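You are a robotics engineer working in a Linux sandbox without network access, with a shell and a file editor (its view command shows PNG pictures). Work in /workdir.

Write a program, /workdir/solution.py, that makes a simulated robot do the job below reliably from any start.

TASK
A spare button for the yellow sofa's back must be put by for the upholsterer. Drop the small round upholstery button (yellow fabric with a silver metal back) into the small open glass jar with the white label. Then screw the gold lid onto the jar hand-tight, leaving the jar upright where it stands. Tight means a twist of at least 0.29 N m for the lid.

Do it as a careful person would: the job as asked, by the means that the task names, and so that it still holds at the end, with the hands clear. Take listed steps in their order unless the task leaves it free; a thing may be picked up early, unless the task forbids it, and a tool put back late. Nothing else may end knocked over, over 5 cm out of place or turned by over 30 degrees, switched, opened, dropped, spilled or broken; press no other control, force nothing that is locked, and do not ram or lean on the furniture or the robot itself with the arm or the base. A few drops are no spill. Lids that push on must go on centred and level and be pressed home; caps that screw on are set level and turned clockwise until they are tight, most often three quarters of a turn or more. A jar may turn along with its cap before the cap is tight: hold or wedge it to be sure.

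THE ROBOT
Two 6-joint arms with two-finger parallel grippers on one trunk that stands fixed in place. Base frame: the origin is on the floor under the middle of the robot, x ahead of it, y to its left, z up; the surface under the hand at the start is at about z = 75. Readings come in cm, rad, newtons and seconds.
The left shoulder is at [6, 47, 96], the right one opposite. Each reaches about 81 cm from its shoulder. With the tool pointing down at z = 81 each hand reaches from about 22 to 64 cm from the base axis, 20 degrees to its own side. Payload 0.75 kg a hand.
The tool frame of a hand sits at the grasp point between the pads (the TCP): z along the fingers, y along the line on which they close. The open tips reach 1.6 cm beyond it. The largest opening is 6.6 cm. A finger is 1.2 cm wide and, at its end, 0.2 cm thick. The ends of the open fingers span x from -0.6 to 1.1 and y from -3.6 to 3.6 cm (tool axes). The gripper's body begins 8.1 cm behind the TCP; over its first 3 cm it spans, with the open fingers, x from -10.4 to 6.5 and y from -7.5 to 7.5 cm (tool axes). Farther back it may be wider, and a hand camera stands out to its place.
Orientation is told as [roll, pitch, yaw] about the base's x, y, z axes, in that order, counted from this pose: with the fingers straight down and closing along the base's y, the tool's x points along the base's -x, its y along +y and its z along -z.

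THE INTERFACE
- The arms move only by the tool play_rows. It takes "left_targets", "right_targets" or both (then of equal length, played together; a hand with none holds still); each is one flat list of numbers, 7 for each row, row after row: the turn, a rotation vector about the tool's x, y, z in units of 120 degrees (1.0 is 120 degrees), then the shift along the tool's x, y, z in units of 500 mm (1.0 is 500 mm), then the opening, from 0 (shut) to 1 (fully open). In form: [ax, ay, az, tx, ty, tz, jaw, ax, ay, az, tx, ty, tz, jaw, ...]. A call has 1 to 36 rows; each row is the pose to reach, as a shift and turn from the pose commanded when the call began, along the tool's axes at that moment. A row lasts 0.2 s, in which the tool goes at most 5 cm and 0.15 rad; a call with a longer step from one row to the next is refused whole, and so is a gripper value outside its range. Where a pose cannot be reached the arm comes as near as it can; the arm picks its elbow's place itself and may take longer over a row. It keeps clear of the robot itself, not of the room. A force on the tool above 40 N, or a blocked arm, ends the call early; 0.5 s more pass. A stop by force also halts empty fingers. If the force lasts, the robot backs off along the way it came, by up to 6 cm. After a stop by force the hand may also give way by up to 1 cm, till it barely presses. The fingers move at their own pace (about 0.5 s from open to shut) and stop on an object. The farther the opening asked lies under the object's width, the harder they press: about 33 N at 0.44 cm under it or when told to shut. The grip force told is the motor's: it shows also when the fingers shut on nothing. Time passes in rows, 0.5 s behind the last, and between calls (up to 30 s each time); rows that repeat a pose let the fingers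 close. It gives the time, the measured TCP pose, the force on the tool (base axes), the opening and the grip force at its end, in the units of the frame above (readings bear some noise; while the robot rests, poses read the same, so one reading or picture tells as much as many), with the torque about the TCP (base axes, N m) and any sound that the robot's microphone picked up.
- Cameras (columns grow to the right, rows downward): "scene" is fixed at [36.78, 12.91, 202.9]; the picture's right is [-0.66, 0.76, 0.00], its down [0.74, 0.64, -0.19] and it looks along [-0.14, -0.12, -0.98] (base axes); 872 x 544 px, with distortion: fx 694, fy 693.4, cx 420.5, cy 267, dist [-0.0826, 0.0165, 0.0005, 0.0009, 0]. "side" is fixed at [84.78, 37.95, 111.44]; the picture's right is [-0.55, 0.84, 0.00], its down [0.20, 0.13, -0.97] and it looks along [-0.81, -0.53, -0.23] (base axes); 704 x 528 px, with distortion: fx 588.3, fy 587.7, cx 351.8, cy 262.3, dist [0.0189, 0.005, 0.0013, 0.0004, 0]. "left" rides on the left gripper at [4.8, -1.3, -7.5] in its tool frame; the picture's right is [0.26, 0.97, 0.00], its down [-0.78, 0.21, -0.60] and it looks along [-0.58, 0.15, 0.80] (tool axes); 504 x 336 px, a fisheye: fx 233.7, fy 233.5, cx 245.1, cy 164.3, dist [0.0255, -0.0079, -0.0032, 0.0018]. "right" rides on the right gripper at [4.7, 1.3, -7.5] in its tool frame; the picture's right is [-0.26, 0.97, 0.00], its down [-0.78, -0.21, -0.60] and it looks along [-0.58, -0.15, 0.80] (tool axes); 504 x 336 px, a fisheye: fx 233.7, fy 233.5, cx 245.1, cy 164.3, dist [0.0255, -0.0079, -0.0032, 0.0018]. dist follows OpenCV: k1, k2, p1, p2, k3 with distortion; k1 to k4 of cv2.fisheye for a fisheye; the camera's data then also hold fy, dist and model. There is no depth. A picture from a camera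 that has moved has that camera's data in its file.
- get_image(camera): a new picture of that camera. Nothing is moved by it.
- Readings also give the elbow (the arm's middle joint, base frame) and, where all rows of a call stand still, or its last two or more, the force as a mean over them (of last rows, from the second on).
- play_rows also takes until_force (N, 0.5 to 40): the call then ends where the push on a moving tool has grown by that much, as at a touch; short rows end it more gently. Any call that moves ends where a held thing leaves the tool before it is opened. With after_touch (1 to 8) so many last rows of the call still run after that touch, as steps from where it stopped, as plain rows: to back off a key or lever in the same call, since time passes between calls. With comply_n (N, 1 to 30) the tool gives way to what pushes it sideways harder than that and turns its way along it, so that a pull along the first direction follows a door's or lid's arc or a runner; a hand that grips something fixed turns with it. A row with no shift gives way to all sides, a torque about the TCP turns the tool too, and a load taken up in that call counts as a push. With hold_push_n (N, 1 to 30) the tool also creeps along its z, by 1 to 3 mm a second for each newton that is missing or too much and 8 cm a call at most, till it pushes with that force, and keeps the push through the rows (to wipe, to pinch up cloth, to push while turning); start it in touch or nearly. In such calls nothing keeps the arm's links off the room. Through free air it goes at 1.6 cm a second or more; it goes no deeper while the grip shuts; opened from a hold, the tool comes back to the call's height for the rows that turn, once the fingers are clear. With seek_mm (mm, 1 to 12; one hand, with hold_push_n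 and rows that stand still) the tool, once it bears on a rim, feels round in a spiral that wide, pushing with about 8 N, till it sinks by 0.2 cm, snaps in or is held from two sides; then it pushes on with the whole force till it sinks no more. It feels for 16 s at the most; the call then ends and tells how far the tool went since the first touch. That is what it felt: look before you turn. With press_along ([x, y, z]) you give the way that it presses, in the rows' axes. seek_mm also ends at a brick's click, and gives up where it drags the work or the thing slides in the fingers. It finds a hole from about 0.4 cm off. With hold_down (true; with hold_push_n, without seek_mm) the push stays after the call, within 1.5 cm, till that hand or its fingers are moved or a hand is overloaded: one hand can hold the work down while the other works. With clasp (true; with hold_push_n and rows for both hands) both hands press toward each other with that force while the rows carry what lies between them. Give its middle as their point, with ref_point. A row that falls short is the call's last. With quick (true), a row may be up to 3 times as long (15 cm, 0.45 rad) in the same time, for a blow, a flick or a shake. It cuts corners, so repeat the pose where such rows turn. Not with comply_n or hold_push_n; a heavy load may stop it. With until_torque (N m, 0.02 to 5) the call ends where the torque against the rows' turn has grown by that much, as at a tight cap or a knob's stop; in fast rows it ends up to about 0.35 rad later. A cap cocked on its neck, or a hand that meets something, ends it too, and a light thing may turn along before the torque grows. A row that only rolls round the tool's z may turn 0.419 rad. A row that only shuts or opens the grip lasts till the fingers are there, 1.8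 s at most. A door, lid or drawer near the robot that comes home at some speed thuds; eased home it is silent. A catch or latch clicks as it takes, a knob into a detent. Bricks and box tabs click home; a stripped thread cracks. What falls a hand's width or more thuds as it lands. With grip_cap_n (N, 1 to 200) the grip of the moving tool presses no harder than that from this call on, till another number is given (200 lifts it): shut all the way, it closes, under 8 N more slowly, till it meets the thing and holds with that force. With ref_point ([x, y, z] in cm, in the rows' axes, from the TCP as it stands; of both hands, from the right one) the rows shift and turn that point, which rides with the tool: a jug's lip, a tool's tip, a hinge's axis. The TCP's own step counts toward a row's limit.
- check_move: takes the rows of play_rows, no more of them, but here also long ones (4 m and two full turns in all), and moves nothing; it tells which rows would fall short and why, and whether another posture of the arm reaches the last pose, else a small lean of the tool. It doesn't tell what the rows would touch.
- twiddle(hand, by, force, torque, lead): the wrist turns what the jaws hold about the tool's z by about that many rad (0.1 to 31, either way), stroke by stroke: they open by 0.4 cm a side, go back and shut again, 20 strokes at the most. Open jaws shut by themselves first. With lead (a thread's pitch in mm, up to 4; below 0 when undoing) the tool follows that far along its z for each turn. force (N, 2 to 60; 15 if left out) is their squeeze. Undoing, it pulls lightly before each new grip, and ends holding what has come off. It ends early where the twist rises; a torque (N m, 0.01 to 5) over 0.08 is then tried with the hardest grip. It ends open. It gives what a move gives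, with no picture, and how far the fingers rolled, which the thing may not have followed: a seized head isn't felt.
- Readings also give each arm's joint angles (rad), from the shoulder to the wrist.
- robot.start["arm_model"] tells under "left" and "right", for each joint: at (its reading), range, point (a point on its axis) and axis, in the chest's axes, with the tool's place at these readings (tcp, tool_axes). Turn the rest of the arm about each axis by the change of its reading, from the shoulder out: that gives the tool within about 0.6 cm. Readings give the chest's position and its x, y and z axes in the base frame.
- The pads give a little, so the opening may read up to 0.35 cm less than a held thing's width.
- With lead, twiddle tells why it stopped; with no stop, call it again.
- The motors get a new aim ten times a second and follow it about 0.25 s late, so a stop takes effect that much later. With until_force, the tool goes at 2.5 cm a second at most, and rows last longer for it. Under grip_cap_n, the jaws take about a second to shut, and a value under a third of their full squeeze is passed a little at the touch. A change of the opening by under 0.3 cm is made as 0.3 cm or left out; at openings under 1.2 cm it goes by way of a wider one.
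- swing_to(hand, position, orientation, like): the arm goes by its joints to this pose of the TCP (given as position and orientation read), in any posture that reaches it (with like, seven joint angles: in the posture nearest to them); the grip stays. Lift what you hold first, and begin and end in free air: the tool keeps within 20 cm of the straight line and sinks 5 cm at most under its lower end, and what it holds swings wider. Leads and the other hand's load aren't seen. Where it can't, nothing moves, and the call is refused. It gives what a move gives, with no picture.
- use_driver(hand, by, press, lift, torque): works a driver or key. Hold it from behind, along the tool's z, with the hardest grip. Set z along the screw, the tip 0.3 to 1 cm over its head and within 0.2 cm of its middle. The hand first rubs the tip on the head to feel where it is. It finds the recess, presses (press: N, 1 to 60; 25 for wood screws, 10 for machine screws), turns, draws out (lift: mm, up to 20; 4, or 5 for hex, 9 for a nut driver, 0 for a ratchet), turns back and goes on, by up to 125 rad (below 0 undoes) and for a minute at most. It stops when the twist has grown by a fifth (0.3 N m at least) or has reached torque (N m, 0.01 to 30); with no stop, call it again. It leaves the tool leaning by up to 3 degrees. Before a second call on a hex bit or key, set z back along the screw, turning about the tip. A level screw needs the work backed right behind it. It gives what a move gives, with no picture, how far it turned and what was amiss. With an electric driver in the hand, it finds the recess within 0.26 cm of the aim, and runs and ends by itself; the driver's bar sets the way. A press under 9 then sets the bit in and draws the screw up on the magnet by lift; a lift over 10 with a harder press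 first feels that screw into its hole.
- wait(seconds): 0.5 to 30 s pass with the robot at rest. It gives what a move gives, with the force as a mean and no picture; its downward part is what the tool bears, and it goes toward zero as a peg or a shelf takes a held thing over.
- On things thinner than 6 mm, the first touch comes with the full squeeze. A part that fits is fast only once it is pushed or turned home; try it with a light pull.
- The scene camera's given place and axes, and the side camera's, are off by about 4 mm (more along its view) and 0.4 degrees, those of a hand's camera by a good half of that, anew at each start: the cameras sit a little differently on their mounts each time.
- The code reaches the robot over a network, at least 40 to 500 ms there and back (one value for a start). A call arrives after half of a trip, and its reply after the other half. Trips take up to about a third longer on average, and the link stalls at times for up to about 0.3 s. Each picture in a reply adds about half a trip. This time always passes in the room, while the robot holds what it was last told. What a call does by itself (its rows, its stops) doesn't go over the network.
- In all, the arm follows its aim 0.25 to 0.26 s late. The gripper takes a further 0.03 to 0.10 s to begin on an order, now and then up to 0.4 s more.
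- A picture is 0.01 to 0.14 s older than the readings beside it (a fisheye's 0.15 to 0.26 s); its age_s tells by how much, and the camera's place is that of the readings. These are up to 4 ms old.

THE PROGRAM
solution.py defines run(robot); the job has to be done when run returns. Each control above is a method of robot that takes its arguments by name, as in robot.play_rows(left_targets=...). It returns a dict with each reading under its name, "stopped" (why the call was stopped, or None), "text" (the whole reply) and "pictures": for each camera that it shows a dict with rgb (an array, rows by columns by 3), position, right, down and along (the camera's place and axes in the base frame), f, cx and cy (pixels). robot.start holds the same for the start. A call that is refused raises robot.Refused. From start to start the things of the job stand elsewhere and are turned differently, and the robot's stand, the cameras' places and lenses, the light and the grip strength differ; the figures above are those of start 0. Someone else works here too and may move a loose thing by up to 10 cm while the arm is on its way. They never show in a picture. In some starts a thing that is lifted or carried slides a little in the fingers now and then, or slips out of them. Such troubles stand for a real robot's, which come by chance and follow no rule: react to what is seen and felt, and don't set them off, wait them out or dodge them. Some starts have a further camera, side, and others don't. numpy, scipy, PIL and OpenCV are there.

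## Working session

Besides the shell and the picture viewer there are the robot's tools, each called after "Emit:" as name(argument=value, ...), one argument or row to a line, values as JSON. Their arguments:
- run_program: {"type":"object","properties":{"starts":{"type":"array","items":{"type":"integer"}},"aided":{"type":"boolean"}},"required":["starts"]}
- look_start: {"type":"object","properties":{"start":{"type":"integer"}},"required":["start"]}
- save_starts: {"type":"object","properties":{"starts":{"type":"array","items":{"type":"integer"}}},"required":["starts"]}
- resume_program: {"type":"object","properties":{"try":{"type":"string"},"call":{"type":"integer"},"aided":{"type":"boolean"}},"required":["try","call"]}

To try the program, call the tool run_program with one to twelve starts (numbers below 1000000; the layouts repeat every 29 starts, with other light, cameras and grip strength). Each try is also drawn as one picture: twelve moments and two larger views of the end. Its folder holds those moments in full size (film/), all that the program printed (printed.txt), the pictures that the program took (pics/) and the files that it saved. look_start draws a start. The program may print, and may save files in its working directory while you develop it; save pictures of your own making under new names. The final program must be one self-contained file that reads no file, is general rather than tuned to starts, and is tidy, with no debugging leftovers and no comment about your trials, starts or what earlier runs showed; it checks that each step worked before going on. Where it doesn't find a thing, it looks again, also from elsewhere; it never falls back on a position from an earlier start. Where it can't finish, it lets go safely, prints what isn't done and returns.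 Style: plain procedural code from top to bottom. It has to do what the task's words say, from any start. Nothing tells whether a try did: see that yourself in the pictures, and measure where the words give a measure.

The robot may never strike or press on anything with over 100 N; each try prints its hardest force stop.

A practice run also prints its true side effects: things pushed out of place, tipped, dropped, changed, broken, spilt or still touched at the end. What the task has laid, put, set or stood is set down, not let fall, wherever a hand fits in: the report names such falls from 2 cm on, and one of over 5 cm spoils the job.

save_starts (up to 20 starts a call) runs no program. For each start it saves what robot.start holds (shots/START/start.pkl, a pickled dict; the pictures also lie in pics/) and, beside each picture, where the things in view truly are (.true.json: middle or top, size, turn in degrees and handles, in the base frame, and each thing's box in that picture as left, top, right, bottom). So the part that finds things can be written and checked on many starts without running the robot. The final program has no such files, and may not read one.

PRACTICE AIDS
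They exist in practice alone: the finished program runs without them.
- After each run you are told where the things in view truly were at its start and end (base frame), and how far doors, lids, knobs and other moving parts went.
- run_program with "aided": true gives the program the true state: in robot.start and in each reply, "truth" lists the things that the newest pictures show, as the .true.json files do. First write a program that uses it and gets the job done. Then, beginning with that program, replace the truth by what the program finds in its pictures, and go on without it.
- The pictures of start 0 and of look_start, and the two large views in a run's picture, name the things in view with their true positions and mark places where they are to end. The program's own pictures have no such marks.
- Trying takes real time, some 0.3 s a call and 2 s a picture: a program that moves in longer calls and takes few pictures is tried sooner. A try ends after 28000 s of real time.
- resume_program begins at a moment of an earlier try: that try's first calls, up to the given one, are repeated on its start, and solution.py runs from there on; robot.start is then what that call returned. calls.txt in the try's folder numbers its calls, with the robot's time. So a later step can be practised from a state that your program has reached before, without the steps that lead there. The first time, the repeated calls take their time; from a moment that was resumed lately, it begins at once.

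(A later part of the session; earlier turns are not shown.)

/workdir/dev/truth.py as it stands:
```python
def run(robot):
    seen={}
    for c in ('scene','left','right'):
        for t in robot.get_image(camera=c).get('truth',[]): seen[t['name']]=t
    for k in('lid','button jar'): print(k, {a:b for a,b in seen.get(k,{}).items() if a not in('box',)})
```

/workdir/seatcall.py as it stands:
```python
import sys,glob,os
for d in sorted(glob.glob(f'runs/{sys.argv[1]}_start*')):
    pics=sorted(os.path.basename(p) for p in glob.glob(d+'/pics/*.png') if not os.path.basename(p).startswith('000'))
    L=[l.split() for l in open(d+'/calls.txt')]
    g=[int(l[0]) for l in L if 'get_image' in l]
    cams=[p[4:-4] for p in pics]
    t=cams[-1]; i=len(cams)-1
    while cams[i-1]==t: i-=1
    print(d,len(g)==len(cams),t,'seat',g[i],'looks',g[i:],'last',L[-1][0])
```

View /workdir/moved45.png

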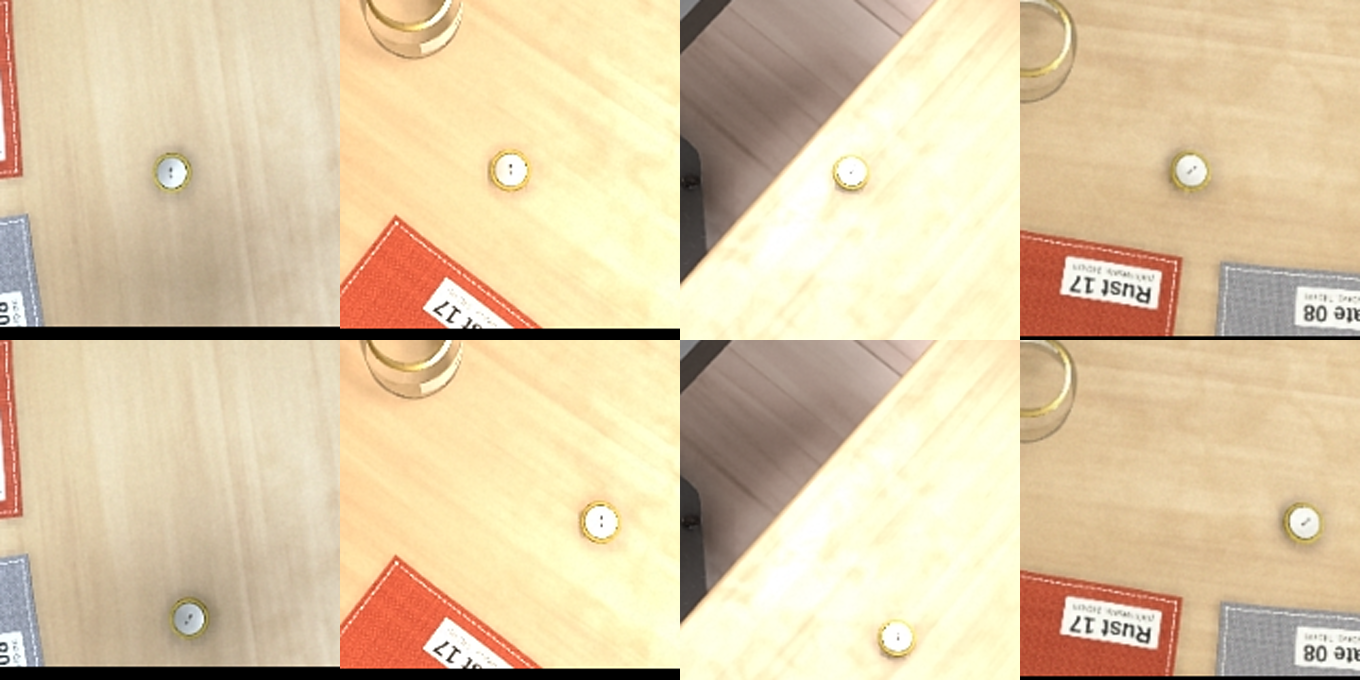

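Emit:
run_program(
  starts=[86,87,88,89,90,91,92,93,94,95,96,97],
)

```text
start 86: the program ran to its end; ended at 321 s after 218 calls; force stops 0; side effects: none; picture: runs/063_start86/film.png
truly, at the start (base frame, cm): upholstery button middle [42.5, -0.9, 75.8], turned -75.0 degrees; button jar middle [35.0, -3.2, 79.6], turned -23.0 degrees; lid middle [35.0, -17.0, 75.7], turned -90.0 degrees; spare sofa leg middle [60.0, -11.0, 87.9], turned -86.0 degrees; fabric swatch middle [59.6, 7.9, 75.1], its own corners [[53.4, 14.8, 75.2], [52.8, 1.8, 75.1], [65.7, 1.1, 75.1], [66.3, 14.1, 75.1]], 100% lying open; spare corner block middle [60.0, -11.0, 76.9], turned -86.0 degrees; fabric swatch middle [59.6, 23.9, 75.1], its own corners [[52.9, 30.3, 75.1], [53.3, 17.4, 75.1], [66.2, 17.6, 75.1], [65.8, 30.5, 75.1]], 100% lying open
truly, at the end (base frame, cm): upholstery button middle [34.7, -4.5, 76.2], turned -48.0 degrees; button jar middle [34.4, -4.8, 79.6], turned -15.0 degrees; fabric swatch middle [59.6, 39.9, 75.1], its own corners [[53.6, 47.0, 75.1], [52.6, 34.1, 75.1], [65.5, 32.9, 75.1], [66.5, 45.8, 75.2]], 100% lying open; lid middle [34.4, -4.8, 83.9], turned -30.0 degrees; armrest cover middle [63.0, -38.4, 76.5], its own corners [[50.6, -22.7, 76.5], [50.7, -52.1, 76.5], [73.4, -53.1, 76.9], [73.4, -23.9, 76.6]], 100% lying open; fabric swatch middle [59.6, 55.9, 75.1], its own corners [[52.8, 62.2, 75.1], [53.4, 49.3, 75.1], [66.3, 49.7, 75.1], [65.7, 62.6, 75.1]], 100% lying open; pressing board middle [62.8, -38.0, 75.7], turned -90.0 degrees; fabric swatch middle [59.6, 23.9, 75.1], its own corners [[52.9, 30.3, 75.1], [53.3, 17.4, 75.1], [66.2, 17.6, 75.1], [65.8, 30.5, 75.1]], 100% lying open

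start 87: the program ran to its end; ended at 314 s after 231 calls; force stops 0; side effects: none; picture: runs/063_start87/film.png
truly, at the start (base frame, cm): upholstery button middle [34.4, 15.3, 75.8], turned -17.0 degrees; button jar middle [36.0, 1.7, 79.6], turned -120.0 degrees; lid middle [35.0, -17.0, 75.7], turned -90.0 degrees; spare sofa leg middle [60.0, -11.0, 87.9], turned -86.0 degrees; spare corner block middle [60.0, -11.0, 76.9], turned -86.0 degrees; fabric swatch middle [59.6, 7.9, 75.1], its own corners [[53.4, 14.8, 75.2], [52.8, 1.8, 75.1], [65.7, 1.1, 75.1], [66.3, 14.1, 75.1]], 100% lying open; fabric swatch middle [59.6, 23.9, 75.1], its own corners [[52.9, 30.3, 75.1], [53.3, 17.4, 75.1], [66.2, 17.6, 75.1], [65.8, 30.5, 75.1]], 100% lying open; sewing drawer middle [47.0, 19.7, 63.7], slid to 0.0 (shut 0.0, open 32.0)
truly, at the end (base frame, cm): upholstery button middle [35.4, 0.9, 76.2], turned -4.0 degrees; button jar middle [35.4, 0.8, 79.6], turned -127.0 degrees; fabric swatch middle [59.6, 39.9, 75.1], its own corners [[53.6, 47.0, 75.1], [52.6, 34.1, 75.1], [65.5, 32.9, 75.1], [66.5, 45.8, 75.2]], 100% lying open; armrest cover middle [63.0, -38.4, 76.5], its own corners [[50.6, -22.7, 76.5], [50.7, -52.1, 76.5], [73.4, -53.1, 76.9], [73.4, -23.9, 76.6]], 100% lying open; pressing board middle [62.8, -38.0, 75.7], turned -90.0 degrees; fabric swatch middle [59.6, 55.9, 75.1], its own corners [[52.8, 62.2, 75.1], [53.4, 49.3, 75.1], [66.3, 49.7, 75.1], [65.7, 62.6, 75.1]], 100% lying open
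truly, parts that move: sewing drawer slides from 0 (shut) to 320 (open) mm: 0 at the start, 0 to 0 on the way, 0 at the end; linen drawer slides from 0 (shut) to 320 (open) mm: 0 at the start, 0 to 0 on the way, 0 at the end; dial turns from 0 (shut) to 355 (open) degrees: 0 at the start, 0 to 0 on the way, 0 at the end

start 88: the program ran to its end; ended at 329 s after 200 calls; force stops 0; side effects: none; picture: runs/063_start88/film.png
truly, at the start (base frame, cm): upholstery button middle [47.8, 15.1, 75.8], turned -160.0 degrees; button jar middle [28.3, 3.9, 79.6], turned 43.0 degrees; lid middle [35.0, -12.0, 75.7], turned -90.0 degrees; spare sofa leg middle [60.0, -6.0, 87.9], turned -86.0 degrees; spare corner block middle [60.0, -6.0, 76.9], turned -86.0 degrees; fabric swatch middle [59.6, 12.9, 75.1], its own corners [[53.4, 19.7, 75.2], [52.8, 6.8, 75.1], [65.7, 6.1, 75.1], [66.3, 19.0, 75.1]], 100% lying open
truly, at the end (base frame, cm): upholstery button middle [27.8, 3.7, 76.2], turned 180.0 degrees; button jar middle [27.8, 3.3, 79.6], turned 50.0 degrees; fabric swatch middle [59.6, 44.9, 75.1], its own corners [[53.6, 52.0, 75.1], [52.6, 39.0, 75.1], [65.5, 37.9, 75.1], [66.5, 50.8, 75.2]], 100% lying open; lid middle [27.8, 3.3, 83.9], turned 57.0 degrees; fabric swatch middle [59.6, 28.9, 75.1], its own corners [[52.9, 35.3, 75.1], [53.3, 22.4, 75.1], [66.2, 22.6, 75.1], [65.8, 35.5, 75.1]], 100% lying open; armrest cover middle [63.0, -33.4, 76.5], its own corners [[50.6, -17.7, 76.5], [50.7, -47.1, 76.5], [73.4, -48.1, 76.9], [73.4, -18.9, 76.6]], 100% lying open; pressing board middle [62.8, -33.0, 75.7], turned -90.0 degrees; linen drawer middle [47.0, -51.8, 63.7], slid to 0.0 (shut 0.0, open 32.0)
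truly, parts that move: linen drawer slides from 0 (shut) to 320 (open) mm: 0 at the start, 0 to 0 on the way, 0 at the end; sewing drawer slides from 0 (shut) to 320 (open) mm: 0 at the start, 0 to 0 on the way, 0 at the end; dial turns from 0 (shut) to 355 (open) degrees: 0 at the start, 0 to 0 on the way, 0 at the end; sticky lint roll turns from 0 (shut) to 360 (open) degrees: -0 at the start, -0 to -0 on the way, -0 at the end

start 89: the program ran to its end; ended at 312 s after 212 calls; force stops 0; side effects: none; picture: runs/063_start89/film.png
truly, at the start (base frame, cm): upholstery button middle [47.3, 1.8, 75.8], turned -8.0 degrees; button jar middle [35.5, 1.1, 79.6], turned -103.0 degrees; lid middle [40.0, -12.0, 75.7], turned -90.0 degrees; spare sofa leg middle [65.0, -6.0, 87.9], turned -86.0 degrees
truly, at the end (base frame, cm): upholstery button middle [35.1, 0.6, 76.2], turned -7.0 degrees; button jar middle [34.8, 0.3, 79.6], turned -107.0 degrees; fabric swatch middle [64.6, 44.9, 75.1], its own corners [[58.6, 52.0, 75.1], [57.6, 39.1, 75.1], [70.5, 37.9, 75.1], [71.5, 50.8, 75.2]], 100% lying open
truly, parts that move: sewing drawer slides from 0 (shut) to 320 (open) mm: 0 at the start, 0 to 0 on the way, 0 at the end

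start 90: the program ran to its end; ended at 346 s after 232 calls; force stops 0; side effects: none; picture: runs/063_start90/film.png
truly, at the start (base frame, cm): upholstery button middle [51.0, 7.5, 75.8], turned -62.0 degrees; button jar middle [36.6, 9.8, 79.6], turned 1.0 degrees; lid middle [40.0, -12.0, 75.7], turned -90.0 degrees; spare sofa leg middle [65.0, -6.0, 87.9], turned -86.0 degrees; spare corner block middle [65.0, -6.0, 76.9], turned -86.0 degrees
truly, at the end (base frame, cm): upholstery button middle [35.4, 8.9, 76.2], turned -103.0 degrees; button jar middle [35.4, 8.6, 79.6], turned -2.0 degrees; lid middle [35.4, 8.6, 83.9], turned 79.0 degrees; fabric swatch middle [64.6, 44.9, 75.1], its own corners [[58.6, 52.0, 75.1], [57.6, 39.0, 75.1], [70.5, 37.9, 75.1], [71.5, 50.8, 75.2]], 100% lying open
truly, parts that move: dial turns from 0 (shut) to 355 (open) degrees: 0 at the start, 0 to 0 on the way, 0 at the end; sewing drawer slides from 0 (shut) to 320 (open) mm: 0 at the start, 0 to 0 on the way, 0 at the end

start 91: the program ran to its end; ended at 274 s after 205 calls; force stops 0; side effects: none; picture: runs/063_start91/film.png
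truly, at the start (base frame, cm): upholstery button middle [43.8, 10.3, 75.8], turned 86.0 degrees; button jar middle [39.2, -4.8, 79.6], turned 99.0 degrees; lid middle [30.0, -12.0, 75.7], turned -90.0 degrees; spare sofa leg middle [55.0, -6.0, 87.9], turned -86.0 degrees; spare corner block middle [55.0, -6.0, 76.9], turned -86.0 degrees; fabric swatch middle [54.6, 12.9, 75.1], its own corners [[48.4, 19.8, 75.2], [47.8, 6.8, 75.1], [60.7, 6.1, 75.1], [61.3, 19.1, 75.1]], 100% lying open; fabric swatch middle [54.6, 28.9, 75.1], its own corners [[47.9, 35.3, 75.1], [48.3, 22.4, 75.1], [61.2, 22.6, 75.1], [60.8, 35.5, 75.1]], 100% lying open; armrest cover middle [58.0, -33.4, 76.5], its own corners [[45.6, -17.7, 76.5], [45.7, -47.1, 76.5], [68.4, -48.1, 76.9], [68.4, -18.9, 76.6]], 100% lying open; pressing board middle [57.8, -33.0, 75.7], turned -90.0 degrees
truly, at the end (base frame, cm): upholstery button middle [39.1, -5.1, 76.2], turned 100.0 degrees; button jar middle [39.3, -5.3, 79.6], turned 96.0 degrees; fabric swatch middle [54.6, 44.9, 75.1], its own corners [[48.6, 52.0, 75.1], [47.6, 39.1, 75.1], [60.5, 37.9, 75.1], [61.5, 50.8, 75.2]], 100% lying open; armrest cover middle [58.0, -33.4, 76.5], its own corners [[45.6, -17.7, 76.5], [45.7, -47.1, 76.5], [68.4, -48.1, 76.9], [68.4, -18.9, 76.6]], 100% lying open; fabric swatch middle [54.6, 28.9, 75.1], its own corners [[47.9, 35.3, 75.1], [48.3, 22.4, 75.1], [61.2, 22.6, 75.1], [60.8, 35.5, 75.1]], 100% lying open; pressing board middle [57.8, -33.0, 75.7], turned -90.0 degrees; lid middle [39.3, -5.3, 83.9], turned -16.0 degrees; iron middle [57.0, -67.0, 83.2], turned -90.0 degrees
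truly, parts that move: iron heat dial turns from 0 (shut) to 270 (open) degrees: 0 at the start, 0 to 0 on the way, 0 at the end; dial turns from 0 (shut) to 355 (open) degrees: 0 at the start, 0 to 0 on the way, 0 at the end

start 92: the program ran to its end; ended at 319 s after 238 calls; force stops 0; side effects: none; picture: runs/063_start92/film.png
truly, at the start (base frame, cm): upholstery button middle [50.2, 3.0, 75.8], turned -177.0 degrees; button jar middle [32.6, -7.9, 79.6], turned 152.0 degrees; lid middle [40.0, -17.0, 75.7], turned -90.0 degrees; spare sofa leg middle [65.0, -11.0, 87.9], turned -86.0 degrees
truly, at the end (base frame, cm): upholstery button middle [32.8, -9.9, 76.2], turned 158.0 degrees; button jar middle [32.8, -10.3, 79.6], turned 150.0 degrees; lid middle [32.8, -10.3, 83.9], turned 26.0 degrees; fabric swatch middle [64.6, 39.9, 75.1], its own corners [[58.6, 47.0, 75.1], [57.6, 34.0, 75.1], [70.5, 32.9, 75.1], [71.5, 45.8, 75.2]], 100% lying open
truly, parts that move: sewing drawer slides from 0 (shut) to 320 (open) mm: 0 at the start, 0 to 0 on the way, 0 at the end; dial turns from 0 (shut) to 355 (open) degrees: 0 at the start, 0 to 0 on the way, 0 at the end; linen drawer slides from 0 (shut) to 320 (open) mm: 0 at the start, 0 to 0 on the way, 0 at the end

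start 93: the program ran to its end; ended at 312 s after 227 calls; force stops 0; side effects: none; picture: runs/063_start93/film.png
truly, at the start (base frame, cm): upholstery button middle [35.9, 10.7, 75.8], turned -115.0 degrees; button jar middle [25.7, 0.5, 79.6], turned -22.0 degrees; fabric swatch middle [47.2, 23.0, 75.1], its own corners [[37.9, 23.4, 75.2], [46.7, 13.9, 75.1], [56.3, 22.5, 75.1], [47.5, 32.1, 75.1]], 100% lying open; spare sofa leg middle [60.8, 9.9, 87.9], turned -41.0 degrees; fabric swatch middle [35.8, 34.3, 75.1], its own corners [[26.6, 34.1, 75.1], [36.0, 25.2, 75.1], [45.0, 34.5, 75.1], [35.6, 43.4, 75.1]], 100% lying open; scrubbing brush middle [45.0, 45.5, 79.2], turned -49.0 degrees; spare corner block middle [60.8, 9.9, 76.9], turned -41.0 degrees; fabric swatch middle [24.5, 45.6, 75.1], its own corners [[15.3, 46.4, 75.1], [23.7, 36.5, 75.1], [33.7, 44.8, 75.1], [25.2, 54.7, 75.2]], 100% lying open; lid middle [47.4, -12.0, 75.7], turned -45.0 degrees; dial middle [61.5, 44.5, 79.8], turned to 0.0 degrees (shut 0.0, open 355.0); kitchen timer middle [61.5, 44.5, 76.7], turned -45.0 degrees
truly, at the end (base frame, cm): upholstery button middle [24.6, 0.6, 76.2], turned -153.0 degrees; button jar middle [24.8, 0.4, 79.6], turned -43.0 degrees; scrubbing brush middle [45.0, 45.5, 79.2], turned -49.0 degrees; fabric swatch middle [24.5, 45.6, 75.1], its own corners [[15.3, 46.4, 75.1], [23.7, 36.5, 75.1], [33.7, 44.8, 75.1], [25.2, 54.7, 75.2]], 100% lying open; fabric swatch middle [35.8, 34.3, 75.1], its own corners [[26.6, 34.1, 75.1], [36.0, 25.2, 75.1], [45.0, 34.5, 75.1], [35.6, 43.4, 75.1]], 100% lying open; sticky lint roll middle [29.2, 57.4, 77.6], turned to -0.0 degrees (shut 0.0, open 360.0); lint roller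 middle [25.4, 61.2, 77.6], turned -45.0 degrees; fabric swatch middle [13.2, 56.9, 75.1], its own corners [[4.0, 56.6, 75.1], [13.5, 47.8, 75.1], [22.4, 57.3, 75.1], [12.8, 66.0, 75.1]], 100% lying open; fabric swatch middle [47.2, 23.0, 75.1], its own corners [[37.9, 23.4, 75.2], [46.7, 13.9, 75.1], [56.3, 22.5, 75.1], [47.5, 32.1, 75.1]], 100% lying open; dial middle [61.5, 44.5, 79.8], turned to 0.0 degrees (shut 0.0, open 355.0); kitchen timer middle [61.5, 44.5, 76.7], turned -45.0 degrees; fabric catalogue cover middle [34.4, 74.0, 77.6], turned to -0.0 degrees (shut 0.0, open 178.0); fabric catalogue middle [34.2, 73.8, 76.4], turned -48.0 degrees; sewing drawer middle [29.9, 22.5, 63.7], slid to 0.0 (shut 0.0, open 32.0)
truly, parts that move: dial turns from 0 (shut) to 355 (open) degrees: 0 at the start, 0 to 0 on the way, 0 at the end; sticky lint roll turns from 0 (shut) to 360 (open) degrees: -0 at the start, -0 to -0 on the way, -0 at the end; fabric catalogue cover turns from 0 (shut) to 178 (open) degrees: -0 at the start, -0 to -0 on the way, -0 at the end; sewing drawer slides from 0 (shut) to 320 (open) mm: 0 at the start, 0 to 0 on the way, 0 at the end

start 94: the program ran to its end; ended at 443 s after 326 calls; force stops 0; side effects: none; picture: runs/063_start94/film.png
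truly, at the start (base frame, cm): upholstery button middle [44.0, 8.0, 75.8], turned 135.0 degrees; button jar middle [31.8, 7.0, 79.6], turned -86.0 degrees; lid middle [40.0, -12.0, 75.7], turned -90.0 degrees; spare sofa leg middle [65.0, -6.0, 87.9], turned -86.0 degrees; spare corner block middle [65.0, -6.0, 76.9], turned -86.0 degrees
truly, at the end (base frame, cm): upholstery button middle [30.9, 6.7, 76.2], turned 146.0 degrees; button jar middle [31.1, 6.6, 79.6], turned -110.0 degrees; lid middle [31.1, 6.6, 83.9], turned 77.0 degrees; fabric swatch middle [64.6, 44.9, 75.1], its own corners [[58.6, 52.0, 75.1], [57.6, 39.1, 75.1], [70.5, 37.9, 75.1], [71.5, 50.8, 75.2]], 100% lying open
truly, parts that move: sewing drawer slides from 0 (shut) to 320 (open) mm: 0 at the start, 0 to 0 on the way, 0 at the end; linen drawer slides from 0 (shut) to 320 (open) mm: 0 at the start, 0 to 0 on the way, 0 at the end
Not done: the lid is not screwed tight (the lid does not come tight).

start 95: the program ran to its end; ended at 471 s after 288 calls; force stops 0; side effects: none; picture: runs/063_start95/film.png
truly, at the start (base frame, cm): upholstery button middle [32.2, 17.4, 75.8], turned 145.0 degrees; button jar middle [52.5, 3.8, 79.6], turned 114.0 degrees; lid middle [40.0, -12.0, 75.7], turned -90.0 degrees; fabric swatch middle [64.6, 12.9, 75.1], its own corners [[58.4, 19.8, 75.2], [57.8, 6.8, 75.1], [70.7, 6.1, 75.1], [71.3, 19.1, 75.1]], 100% lying open; fabric swatch middle [64.6, 28.9, 75.1], its own corners [[57.9, 35.3, 75.1], [58.3, 22.4, 75.1], [71.2, 22.6, 75.1], [70.8, 35.5, 75.1]], 100% lying open; sewing drawer middle [52.0, 24.7, 63.7], slid to 0.0 (shut 0.0, open 32.0); spare sofa leg middle [65.0, -6.0, 87.9], turned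 -86.0 degrees
truly, at the end (base frame, cm): upholstery button middle [52.3, 3.0, 76.2], turned -179.0 degrees; button jar middle [52.3, 2.7, 79.6], turned 103.0 degrees; fabric swatch middle [64.6, 44.9, 75.1], its own corners [[58.6, 52.0, 75.1], [57.6, 39.1, 75.1], [70.5, 37.9, 75.1], [71.5, 50.8, 75.2]], 100% lying open
truly, parts that move: sewing drawer slides from 0 (shut) to 320 (open) mm: 0 at the start, 0 to 0 on the way, 0 at the end; dial turns from 0 (shut) to 355 (open) degrees: 0 at the start, 0 to 0 on the way, 0 at the end; sticky lint roll turns from 0 (shut) to 360 (open) degrees: -0 at the start, -0 to -0 on the way, -0 at the end
Not done: the lid is not screwed tight (the lid could not be gripped again).

start 96: the program ran to its end; ended at 383 s after 260 calls; force stops 0; side effects: none; picture: runs/063_start96/film.png
truly, at the start (base frame, cm): upholstery button middle [30.4, -2.2, 75.8], turned 75.0 degrees; button jar middle [45.7, -8.4, 79.6], turned -80.0 degrees; lid middle [35.0, -17.0, 75.7], turned -90.0 degrees; spare sofa leg middle [60.0, -11.0, 87.9], turned -86.0 degrees; fabric swatch middle [59.6, 7.9, 75.1], its own corners [[53.4, 14.7, 75.2], [52.8, 1.8, 75.1], [65.7, 1.1, 75.1], [66.3, 14.0, 75.1]], 100% lying open; spare corner block middle [60.0, -11.0, 76.9], turned -86.0 degrees
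truly, at the end (base frame, cm): upholstery button middle [45.9, -9.2, 76.2], turned 25.0 degrees; button jar middle [45.9, -9.0, 79.6], turned -85.0 degrees; lid middle [45.9, -9.0, 83.9], turned 119.0 degrees; fabric swatch middle [59.6, 39.9, 75.1], its own corners [[53.6, 47.0, 75.1], [52.6, 34.0, 75.1], [65.5, 32.9, 75.1], [66.5, 45.8, 75.2]], 100% lying open; armrest cover middle [63.0, -38.4, 76.5], its own corners [[50.6, -22.7, 76.5], [50.7, -52.1, 76.5], [73.4, -53.1, 76.9], [73.4, -23.9, 76.6]], 100% lying open; pressing board middle [62.8, -38.0, 75.7], turned -90.0 degrees; fabric swatch middle [59.6, 55.9, 75.1], its own corners [[52.8, 62.2, 75.1], [53.4, 49.3, 75.1], [66.3, 49.7, 75.1], [65.7, 62.6, 75.1]], 100% lying open
truly, parts that move: dial turns from 0 (shut) to 355 (open) degrees: 0 at the start, 0 to 0 on the way, 0 at the end

start 97: the program ran to its end; ended at 347 s after 228 calls; force stops 0; side effects: none; picture: runs/063_start97/film.png
truly, at the start (base frame, cm): upholstery button middle [37.7, 15.8, 75.8], turned -67.0 degrees; button jar middle [27.4, -0.7, 79.6], turned -18.0 degrees; lid middle [35.0, -12.0, 75.7], turned -90.0 degrees; spare sofa leg middle [60.0, -6.0, 87.9], turned -86.0 degrees; fabric swatch middle [59.6, 12.9, 75.1], its own corners [[53.4, 19.8, 75.2], [52.8, 6.8, 75.1], [65.7, 6.1, 75.1], [66.3, 19.1, 75.1]], 100% lying open; fabric swatch middle [59.6, 28.9, 75.1], its own corners [[52.9, 35.3, 75.1], [53.3, 22.4, 75.1], [66.2, 22.6, 75.1], [65.8, 35.5, 75.1]], 100% lying open; sewing drawer middle [47.0, 24.7, 63.7], slid to 0.0 (shut 0.0, open 32.0); spare corner block middle [60.0, -6.0, 76.9], turned -86.0 degrees
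truly, at the end (base frame, cm): upholstery button middle [26.2, -1.2, 76.2], turned -96.0 degrees; button jar middle [26.3, -1.3, 79.6], turned -25.0 degrees; fabric swatch middle [59.6, 44.9, 75.1], its own corners [[53.6, 52.0, 75.1], [52.6, 39.1, 75.1], [65.5, 37.9, 75.1], [66.5, 50.8, 75.2]], 100% lying open; armrest cover middle [63.0, -33.4, 76.5], its own corners [[50.6, -17.7, 76.5], [50.7, -47.1, 76.5], [73.4, -48.1, 76.9], [73.4, -18.9, 76.6]], 100% lying open; pressing board middle [62.8, -33.0, 75.7], turned -90.0 degrees; fabric swatch middle [59.6, 28.9, 75.1], its own corners [[52.9, 35.3, 75.1], [53.3, 22.4, 75.1], [66.2, 22.6, 75.1], [65.8, 35.5, 75.1]], 100% lying open; linen drawer middle [47.0, -51.8, 63.7], slid to 0.0 (shut 0.0, open 32.0); fabric swatch middle [59.6, 60.9, 75.1], its own corners [[52.8, 67.2, 75.1], [53.4, 54.3, 75.1], [66.3, 54.7, 75.1], [65.7, 67.6, 75.1]], 100% lying open
truly, parts that move: sewing drawer slides from 0 (shut) to 320 (open) mm: 0 at the start, 0 to 0 on the way, 0 at the end; linen drawer slides from 0 (shut) to 320 (open) mm: 0 at the start, 0 to 0 on the way, 0 at the end; dial turns from 0 (shut) to 355 (open) degrees: 0 at the start, 0 to 0 on the way, 0 at the end; sticky lint roll turns from 0 (shut) to 360 (open) degrees: -0 at the start, -0 to -0 on the way, -0 at the end
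Trying again: the button does not show where it should.
```

Emit:
run_program(
  starts=[98,99,100,101,102],
)

```text
start 98: the program ran to its end; ended at 318 s after 214 calls; force stops 0; side effects: none; picture: runs/064_start98/film.png
truly, at the start (base frame, cm): upholstery button middle [26.3, 4.0, 75.8], turned -128.0 degrees; button jar middle [45.9, -13.3, 79.6], turned 157.0 degrees; lid middle [35.0, -17.0, 75.7], turned -90.0 degrees; spare sofa leg middle [60.0, -11.0, 87.9], turned -86.0 degrees; armrest cover middle [63.0, -38.4, 76.5], its own corners [[50.6, -22.7, 76.5], [50.7, -52.1, 76.5], [73.4, -53.1, 76.9], [73.4, -23.9, 76.6]], 100% lying open; pressing board middle [62.8, -38.0, 75.7], turned -90.0 degrees; fabric swatch middle [59.6, 7.9, 75.1], its own corners [[53.4, 14.7, 75.2], [52.8, 1.8, 75.1], [65.7, 1.1, 75.1], [66.3, 14.0, 75.1]], 100% lying open
truly, at the end (base frame, cm): upholstery button middle [45.7, -13.8, 76.2], turned -152.0 degrees; button jar middle [46.1, -13.4, 79.6], turned 150.0 degrees; lid middle [46.1, -13.4, 83.9], turned 105.0 degrees; fabric swatch middle [59.6, 39.9, 75.1], its own corners [[53.6, 47.0, 75.1], [52.6, 34.0, 75.1], [65.5, 32.9, 75.1], [66.5, 45.8, 75.2]], 100% lying open; armrest cover middle [63.0, -38.4, 76.5], its own corners [[50.6, -22.7, 76.5], [50.7, -52.1, 76.5], [73.4, -53.1, 76.9], [73.4, -23.9, 76.6]], 100% lying open; fabric swatch middle [59.6, 55.9, 75.1], its own corners [[52.8, 62.2, 75.1], [53.4, 49.3, 75.1], [66.3, 49.7, 75.1], [65.7, 62.6, 75.1]], 100% lying open; pressing board middle [62.8, -38.0, 75.7], turned -90.0 degrees; fabric swatch middle [59.6, 23.9, 75.1], its own corners [[52.9, 30.3, 75.1], [53.3, 17.4, 75.1], [66.2, 17.6, 75.1], [65.8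, 30.5, 75.1]], 100% lying open
Trying again: the button does not show where it should.

start 99: the program ran to its end; ended at 331 s after 219 calls; force stops 0; side effects: none; picture: runs/064_start99/film.png
truly, at the start (base frame, cm): upholstery button middle [30.1, 7.6, 75.8], turned -164.0 degrees; button jar middle [33.3, -2.3, 79.6], turned -22.0 degrees; lid middle [40.0, -17.0, 75.7], turned -90.0 degrees; fabric swatch middle [64.6, 7.9, 75.1], its own corners [[58.4, 14.8, 75.2], [57.8, 1.8, 75.1], [70.7, 1.1, 75.1], [71.3, 14.1, 75.1]], 100% lying open; spare sofa leg middle [65.0, -11.0, 87.9], turned -86.0 degrees; fabric swatch middle [64.6, 23.9, 75.1], its own corners [[57.9, 30.3, 75.1], [58.3, 17.4, 75.1], [71.2, 17.6, 75.1], [70.8, 30.5, 75.1]], 100% lying open; sewing drawer middle [52.0, 19.7, 63.7], slid to 0.0 (shut 0.0, open 32.0)
truly, at the end (base frame, cm): upholstery button middle [32.5, -2.9, 76.2], turned -135.0 degrees; button jar middle [32.6, -3.0, 79.6], turned -20.0 degrees; lid middle [32.6, -3.0, 83.9], turned 65.0 degrees; fabric swatch middle [64.6, 39.9, 75.1], its own corners [[58.6, 47.0, 75.1], [57.6, 34.1, 75.1], [70.5, 32.9, 75.1], [71.5, 45.8, 75.2]], 100% lying open
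truly, parts that move: sewing drawer slides from 0 (shut) to 320 (open) mm: 0 at the start, 0 to 0 on the way, 0 at the end; linen drawer slides from 0 (shut) to 320 (open) mm: 0 at the start, 0 to 0 on the way, 0 at the end

start 100: the program ran to its end; ended at 354 s after 229 calls; force stops 0; side effects: none; picture: runs/064_start100/film.png
truly, at the start (base frame, cm): upholstery button middle [47.2, 19.6, 75.8], turned 138.0 degrees; button jar middle [44.4, -8.2, 79.6], turned 11.0 degrees; lid middle [35.0, -12.0, 75.7], turned -90.0 degrees; spare sofa leg middle [60.0, -6.0, 87.9], turned -86.0 degrees; spare corner block middle [60.0, -6.0, 76.9], turned -86.0 degrees
truly, at the end (base frame, cm): upholstery button middle [44.6, -9.0, 76.2], turned 93.0 degrees; button jar middle [44.7, -9.2, 79.6], turned 1.0 degrees; lid middle [44.7, -9.2, 83.9], turned 89.0 degrees; fabric swatch middle [59.6, 44.9, 75.1], its own corners [[53.6, 52.0, 75.1], [52.6, 39.0, 75.1], [65.5, 37.9, 75.1], [66.5, 50.8, 75.2]], 100% lying open; armrest cover middle [63.0, -33.4, 76.5], its own corners [[50.6, -17.7, 76.5], [50.7, -47.1, 76.5], [73.4, -48.1, 76.9], [73.4, -18.9, 76.6]], 100% lying open; fabric swatch middle [59.6, 28.9, 75.1], its own corners [[52.9, 35.3, 75.1], [53.3, 22.4, 75.1], [66.2, 22.6, 75.1], [65.8, 35.5, 75.1]], 100% lying open; pressing board middle [62.8, -33.0, 75.7], turned -90.0 degrees
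truly, parts that move: sticky lint roll turns from 0 (shut) to 360 (open) degrees: -0 at the start, -0 to -0 on the way, -0 at the end; dial turns from 0 (shut) to 355 (open) degrees: 0 at the start, 0 to 0 on the way, 0 at the end
Trying again: the button is not where it was seen.

start 101: the program ran to its end; ended at 348 s after 215 calls; force stops 0; side effects: none; picture: runs/064_start101/film.png
truly, at the start (base frame, cm): upholstery button middle [34.9, 18.0, 75.8], turned 96.0 degrees; button jar middle [40.7, 4.7, 79.6], turned -109.0 degrees; lid middle [35.0, -12.0, 75.7], turned -90.0 degrees; spare sofa leg middle [60.0, -6.0, 87.9], turned -86.0 degrees; spare corner block middle [60.0, -6.0, 76.9], turned -86.0 degrees; fabric swatch middle [59.6, 12.9, 75.1], its own corners [[53.4, 19.8, 75.2], [52.8, 6.8, 75.1], [65.7, 6.1, 75.1], [66.3, 19.1, 75.1]], 100% lying open; fabric swatch middle [59.6, 28.9, 75.1], its own corners [[52.9, 35.3, 75.1], [53.3, 22.4, 75.1], [66.2, 22.6, 75.1], [65.8, 35.5, 75.1]], 100% lying open
truly, at the end (base frame, cm): upholstery button middle [40.4, 4.2, 76.2], turned 31.0 degrees; button jar middle [40.5, 3.9, 79.6], turned -123.0 degrees; fabric swatch middle [59.6, 44.9, 75.1], its own corners [[53.6, 52.0, 75.1], [52.6, 39.1, 75.1], [65.5, 37.9, 75.1], [66.5, 50.8, 75.2]], 100% lying open; fabric swatch middle [59.6, 28.9, 75.1], its own corners [[52.9, 35.3, 75.1], [53.3, 22.4, 75.1], [66.2, 22.6, 75.1], [65.8, 35.5, 75.1]], 100% lying open; armrest cover middle [63.0, -33.4, 76.5], its own corners [[50.6, -17.7, 76.5], [50.7, -47.1, 76.5], [73.4, -48.1, 76.9], [73.4, -18.9, 76.6]], 100% lying open; linen drawer middle [47.0, -51.8, 63.7], slid to 0.0 (shut 0.0, open 32.0); lid middle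 [40.5, 3.9, 83.9], turned 67.0 degrees; pressing board middle [62.8, -33.0, 75.7], turned -90.0 degrees
truly, parts that move: linen drawer slides from 0 (shut) to 320 (open) mm: 0 at the start, 0 to 0 on the way, 0 at the end; sewing drawer slides from 0 (shut) to 320 (open) mm: 0 at the start, 0 to 0 on the way, 0 at the end; dial turns from 0 (shut) to 355 (open) degrees: 0 at the start, 0 to 0 on the way, 0 at the end

start 102: the program ran to its end; ended at 311 s after 198 calls; force stops 0; side effects: none; picture: runs/064_start102/film.png
truly, at the start (base frame, cm): upholstery button middle [37.4, 5.6, 75.8], turned 82.0 degrees; button jar middle [46.0, 1.9, 79.6], turned 76.0 degrees; lid middle [40.0, -12.0, 75.7], turned -90.0 degrees; spare sofa leg middle [65.0, -6.0, 87.9], turned -86.0 degrees; spare corner block middle [65.0, -6.0, 76.9], turned -86.0 degrees
truly, at the end (base frame, cm): upholstery button middle [46.0, 2.0, 76.2], turned 54.0 degrees; button jar middle [46.1, 1.6, 79.6], turned 75.0 degrees
truly, parts that move: sewing drawer slides from 0 (shut) to 320 (open) mm: 0 at the start, 0 to 0 on the way, 0 at the end; dial turns from 0 (shut) to 355 (open) degrees: 0 at the start, 0 to 0 on the way, 0 at the end
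```

```bash
cd /workdir; python seatcall.py 063; python seatcall.py 064; cp dev/truth.py solution.py; cat t50.py; cat mk.sh; grep -n "#dev" src/*.py | cut -c1-200
```

```text
runs/063_start86 True right seat 108 looks [108, 128, 150, 172, 193, 214] last 218
runs/063_start87 True right seat 107 looks [107, 123, 143, 165, 187, 211, 227] last 231
runs/063_start88 True right seat 94 looks [94, 110, 131, 154, 176, 196] last 200
runs/063_start89 True right seat 101 looks [101, 121, 143, 165, 187, 208] last 212
runs/063_start90 True right seat 96 looks [96, 116, 138, 164, 187, 211, 228] last 232
runs/063_start91 True right seat 94 looks [94, 110, 136, 158, 180, 201] last 205
runs/063_start92 True right seat 103 looks [103, 123, 146, 168, 189, 217, 234] last 238
runs/063_start93 True right seat 95 looks [95, 115, 136, 159, 181, 205, 223] last 227
runs/063_start94 True right seat 91 looks [91, 107, 128, 150, 172, 194, 209, 225, 245, 261, 277, 292, 312] last 326
runs/063_start95 True right seat 114 looks [114, 130, 155, 178, 200, 223, 240, 258, 277] last 288
runs/063_start96 True right seat 149 looks [149, 169, 191, 212, 235, 256] last 260
runs/063_start97 True right seat 119 looks [119, 135, 156, 178, 204, 224] last 228
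runs/064_start100 True right seat 117 looks [117, 133, 154, 177, 203, 225] last 229
runs/064_start101 True right seat 89 looks [89, 105, 127, 149, 171, 194, 211] last 215
runs/064_start102 True right seat 90 looks [90, 106, 127, 149, 174, 194] last 198
runs/064_start98 True right seat 107 looks [107, 123, 145, 167, 189, 210] last 214
runs/064_start99 True right seat 108 looks [108, 128, 150, 172, 194, 215] last 219
import sys,re,glob,pickle,numpy as np
for pat in sys.argv[1:]:
  for d in sorted(glob.glob(f'/workdir/runs/{pat}*'),key=lambda d:(d.split('_')[0],int(d.split('start')[1]))):
    try: L=open(d+'/out.txt').read().split('\n')
    except: continue
    o=d.split('/')[-1]+' '; on=False
    for l in L:
        m=re.match(r'  #(\d+) t(\d+) (\w)\d+ p\[(\S+) (\S+) (\S+)\].* w(\S+) g(\S+)',l)
        if m:
            w,g=float(m[7]),float(m[8])
            if w<3.0 and g>4 and w>0.3: o+=(' [' if not on else ' ')+'%d'%(100*w-200); on=True; gg=g
            elif on: o+=' g%d %s]'%(gg,'LOST' if w<0.5 else 'ok'); on=False
            elif w<0.3: o+=' [miss]'
    print(o)
#!/bin/sh
# dev build; "./mk.sh final" strips the dev lines and the wrapper
cd /workdir
if [ "$1" = final ]; then cat src/*.py | grep -v '#dev$' > solution.py; else cat src/*.py $1 dev/wrap.py > solution.py; fi
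python3 -m py_compile solution.py && wc -l solution.py
src/20_geom.py:156:    print('     lag', found / DEG, 'miss', pose(hand)[0] - place)  #dev
src/30_cam.py:70:    print('mount', hand, arms[hand]["mount"], value)  #dev
src/30_cam.py:192:    guess = middle  #dev
src/30_cam.py:195:    agree = 0  #dev
src/30_cam.py:202:        agree = _  #dev
src/30_cam.py:206:    print('spot', kind, middle, 'd', middle - guess, 'tilt', axis[:2] / DEG, 'seen %.2f agree %.2f' % (seen, agree))  #dev
src/40_plan.py:51:    plan_button.cost = min(o[0] for o in options)  #dev
src/40_plan.py:73:    plan_lid.cost = min(o[0] for o in options)  #dev
src/50_task.py:38:            print('locate', kind, camera, place, score)  #dev
src/50_task.py:69:    print('offset', hand, arm["offset"] / DEG, 'res', sighted(hand, arm["offset"])[-1, 2:] / [1, DEG, DEG])  #dev
src/50_task.py:124:        z0 = pose(hand)[0][2]  #dev
src/50_task.py:126:        print('touch', z0 - (middle + offset)[2], pose(hand)[0] - middle - offset)  #dev
src/50_task.py:138:    print('in jar', *[search(view, kind, floor, (2.0, 2.0, 0))[1] for kind in ("face-up button", "button")])  #dev
src/50_task.py:181:        print('pinch miss', (pose(hand)[0] - hold_place(jar, pose(hand)[1], 0.8)) * FLAT @ axes)  #dev
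src/50_task.py:228:            print('hover', height, lid - ring, _rel())  #dev
src/50_task.py:238:        print('!seat', pose(turner)[0] - level, _rel())  #dev
src/50_task.py:252:    print('votes', (np.array([by_height, by_guess]) - 1) * np.linalg.norm(ray))  #dev
src/50_task.py:293:            print('!slid', step, _turned(), pose(turner)[0] - poses[-1][0])  #dev
src/50_task.py:297:        print('X', 0, step, _turned(), _jar(), torques[-1], round(twists[-1], 2), readings[holder + "_grip_width"])  #dev
src/50_task.py:300:    print('stroke', width, readings[holder + "_grip_width"], _turned())  #dev
src/50_task.py:324:            print('!tight', _turned(), np.array(twists[-6:]))  #dev
```

Emit:
resume_program(
  try="063_start94",
  call=91,
  aided=true,
)

```text
start 94: the program ran to its end; ended at 138 s after 3 calls; force stops 0; side effects: button jar is still touched; button jar/cap is still touched; picture: runs/065_start94/film.png
truly, at the start (base frame, cm): upholstery button middle [44.0, 8.0, 75.8], turned 135.0 degrees; button jar middle [31.8, 7.0, 79.6], turned -86.0 degrees; lid middle [40.0, -12.0, 75.7], turned -90.0 degrees; spare sofa leg middle [65.0, -6.0, 87.9], turned -86.0 degrees; spare corner block middle [65.0, -6.0, 76.9], turned -86.0 degrees
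truly, at the end (base frame, cm): upholstery button middle [31.2, 6.9, 76.2], turned 162.0 degrees; button jar middle [31.4, 6.8, 79.6], turned -95.0 degrees; lid middle [31.4, 6.8, 84.2], turned 2.0 degrees; sewing drawer middle [52.0, 24.7, 63.7], slid to 0.0 (shut 0.0, open 32.0); fabric swatch middle [64.6, 12.9, 75.1], its own corners [[58.4, 19.8, 75.2], [57.8, 6.8, 75.1], [70.7, 6.1, 75.1], [71.3, 19.1, 75.1]], 100% lying open; spare corner block middle [65.0, -6.0, 76.9], turned -86.0 degrees; spare sofa leg middle [65.0, -6.0, 87.9], turned -86.0 degrees; fabric swatch middle [64.6, 28.9, 75.1], its own corners [[57.9, 35.3, 75.1], [58.3, 22.4, 75.1], [71.2, 22.6, 75.1], [70.8, 35.5, 75.1]], 100% lying open
truly, parts that move: sewing drawer slides from 0 (shut) to 320 (open) mm: 0 at the start, 0 to 0 on the way, 0 at the end; linen drawer slides from 0 (shut) to 320 (open) mm: 0 at the start, 0 to 0 on the way, 0 at the end
lid {'name': 'lid', 'centre': [31.4, 6.8, 84.2], 'size': [5.8, 5.7, 1.5], 'yaw': 2.0, 'tilt': 0, 'foot_top_z': [83.4, 85.0]}
button jar {'name': 'button jar', 'centre': [31.4, 6.8, 79.6], 'size': [6.8, 6.8, 9.3], 'yaw': -95.0, 'tilt': 0, 'foot_top_z': [75.0, 84.3]}
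```

Emit:
resume_program(
  try="063_start95",
  call=114,
  aided=true,
)

```text
start 95: the program ran to its end; ended at 196 s after 3 calls; force stops 0; side effects: button jar is still touched; button jar/cap is still touched; picture: runs/066_start95/film.png
truly, at the start (base frame, cm): upholstery button middle [32.2, 17.4, 75.8], turned 145.0 degrees; button jar middle [52.5, 3.8, 79.6], turned 114.0 degrees; lid middle [40.0, -12.0, 75.7], turned -90.0 degrees; fabric swatch middle [64.6, 12.9, 75.1], its own corners [[58.4, 19.8, 75.2], [57.8, 6.8, 75.1], [70.7, 6.1, 75.1], [71.3, 19.1, 75.1]], 100% lying open; fabric swatch middle [64.6, 28.9, 75.1], its own corners [[57.9, 35.3, 75.1], [58.3, 22.4, 75.1], [71.2, 22.6, 75.1], [70.8, 35.5, 75.1]], 100% lying open; sewing drawer middle [52.0, 24.7, 63.7], slid to 0.0 (shut 0.0, open 32.0); spare sofa leg middle [65.0, -6.0, 87.9], turned -86.0 degrees
truly, at the end (base frame, cm): upholstery button middle [52.5, 3.8, 76.3], turned -168.0 degrees; button jar middle [52.5, 3.5, 79.7], turned 113.0 degrees; lid middle [52.4, 3.5, 84.2], turned -3.0 degrees; fabric swatch middle [64.6, 12.9, 75.1], its own corners [[58.4, 19.8, 75.2], [57.8, 6.8, 75.1], [70.7, 6.1, 75.1], [71.3, 19.1, 75.1]], 100% lying open; spare sofa leg middle [65.0, -6.0, 87.9], turned -86.0 degrees; spare corner block middle [65.0, -6.0, 76.9], turned -86.0 degrees; fabric swatch middle [64.6, 28.9, 75.1], its own corners [[57.9, 35.3, 75.1], [58.3, 22.4, 75.1], [71.2, 22.6, 75.1], [70.8, 35.5, 75.1]], 100% lying open; scrubbing brush middle [79.0, 30.3, 79.2], turned -94.0 degrees; dial middle [90.0, 18.0, 79.8], turned to 0.0 degrees (shut 0.0, open 355.0); kitchen timer middle [90.0, 18.0, 76.7], turned -90.0 degrees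; pressing board middle [67.8, -33.0, 75.7], turned -90.0 degrees; armrest cover middle [68.0, -33.4, 76.5], its own corners [[55.6, -17.7, 76.5], [55.7, -47.1, 76.5], [78.4, -48.1, 76.9], [78.4, -18.9, 76.6]], 100% lying open; fabric swatch middle [64.6, 44.9, 75.1], its own corners [[58.6, 52.0, 75.1], [57.6, 39.1, 75.1], [70.5, 37.9, 75.1], [71.5, 50.8, 75.2]], 100% lying open; tall glass middle [96.0, -4.0, 83.8], turned -90.0 degrees
truly, parts that move: sewing drawer slides from 0 (shut) to 320 (open) mm: 0 at the start, 0 to 0 on the way, 0 at the end; dial turns from 0 (shut) to 355 (open) degrees: 0 at the start, 0 to 0 on the way, 0 at the end; sticky lint roll turns from 0 (shut) to 360 (open) degrees: -0 at the start, -0 to -0 on the way, -0 at the end; linen drawer slides from 0 (shut) to 320 (open) mm: 0 at the start, 0 to 0 on the way, 0 at the end
lid {'name': 'lid', 'centre': [52.4, 3.5, 84.2], 'size': [5.8, 5.7, 1.5], 'yaw': -3.0, 'tilt': 1, 'foot_top_z': [83.4, 85.0]}
button jar {'name': 'button jar', 'centre': [52.5, 3.5, 79.7], 'size': [6.8, 6.8, 9.3], 'yaw': 113.0, 'tilt': 0, 'foot_top_z': [75.0, 84.3]}
```

Emit:
resume_program(
  try="063_start95",
  call=277,
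  aided=true,
)

```text
start 95: the program ran to its end; ended at 445 s after 3 calls; force stops 0; side effects: button jar is still touched; picture: runs/067_start95/film.png
truly, at the start (base frame, cm): upholstery button middle [32.2, 17.4, 75.8], turned 145.0 degrees; button jar middle [52.5, 3.8, 79.6], turned 114.0 degrees; lid middle [40.0, -12.0, 75.7], turned -90.0 degrees; fabric swatch middle [64.6, 12.9, 75.1], its own corners [[58.4, 19.8, 75.2], [57.8, 6.8, 75.1], [70.7, 6.1, 75.1], [71.3, 19.1, 75.1]], 100% lying open; fabric swatch middle [64.6, 28.9, 75.1], its own corners [[57.9, 35.3, 75.1], [58.3, 22.4, 75.1], [71.2, 22.6, 75.1], [70.8, 35.5, 75.1]], 100% lying open; sewing drawer middle [52.0, 24.7, 63.7], slid to 0.0 (shut 0.0, open 32.0); spare sofa leg middle [65.0, -6.0, 87.9], turned -86.0 degrees
truly, at the end (base frame, cm): upholstery button middle [52.3, 2.9, 76.3], turned -179.0 degrees; button jar middle [52.3, 2.6, 79.7], turned 102.0 degrees; lid middle [52.2, 2.6, 83.9], turned 78.0 degrees; spare sofa leg middle [65.0, -6.0, 87.9], turned -86.0 degrees; fabric swatch middle [64.6, 12.9, 75.1], its own corners [[58.4, 19.8, 75.2], [57.8, 6.8, 75.1], [70.7, 6.1, 75.1], [71.3, 19.1, 75.1]], 100% lying open; spare corner block middle [65.0, -6.0, 76.9], turned -86.0 degrees; fabric swatch middle [64.6, 28.9, 75.1], its own corners [[57.9, 35.3, 75.1], [58.3, 22.4, 75.1], [71.2, 22.6, 75.1], [70.8, 35.5, 75.1]], 100% lying open; scrubbing brush middle [79.0, 30.3, 79.2], turned -94.0 degrees; pressing board middle [67.8, -33.0, 75.7], turned -90.0 degrees; armrest cover middle [68.0, -33.4, 76.5], its own corners [[55.6, -17.7, 76.5], [55.7, -47.1, 76.5], [78.4, -48.1, 76.9], [78.4, -18.9, 76.6]], 100% lying open; dial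 middle [90.0, 18.0, 79.8], turned to 0.0 degrees (shut 0.0, open 355.0); kitchen timer middle [90.0, 18.0, 76.7], turned -90.0 degrees; fabric swatch middle [64.6, 44.9, 75.1], its own corners [[58.6, 52.0, 75.1], [57.6, 39.1, 75.1], [70.5, 37.9, 75.1], [71.5, 50.8, 75.2]], 100% lying open; tall glass middle [96.0, -4.0, 83.8], turned -90.0 degrees
truly, parts that move: sewing drawer slides from 0 (shut) to 320 (open) mm: 0 at the start, 0 to 0 on the way, 0 at the end; dial turns from 0 (shut) to 355 (open) degrees: 0 at the start, 0 to 0 on the way, 0 at the end
lid {'name': 'lid', 'centre': [52.2, 2.6, 83.9], 'size': [5.8, 5.7, 1.5], 'yaw': 78.0, 'tilt': 0, 'foot_top_z': [83.1, 84.7]}
button jar {'name': 'button jar', 'centre': [52.3, 2.6, 79.7], 'size': [6.8, 6.8, 9.3], 'yaw': 102.0, 'tilt': 0, 'foot_top_z': [75.0, 84.3]}
```

```bash
cd /workdir && ./mk.sh
```

```text
1038 solution.py
```

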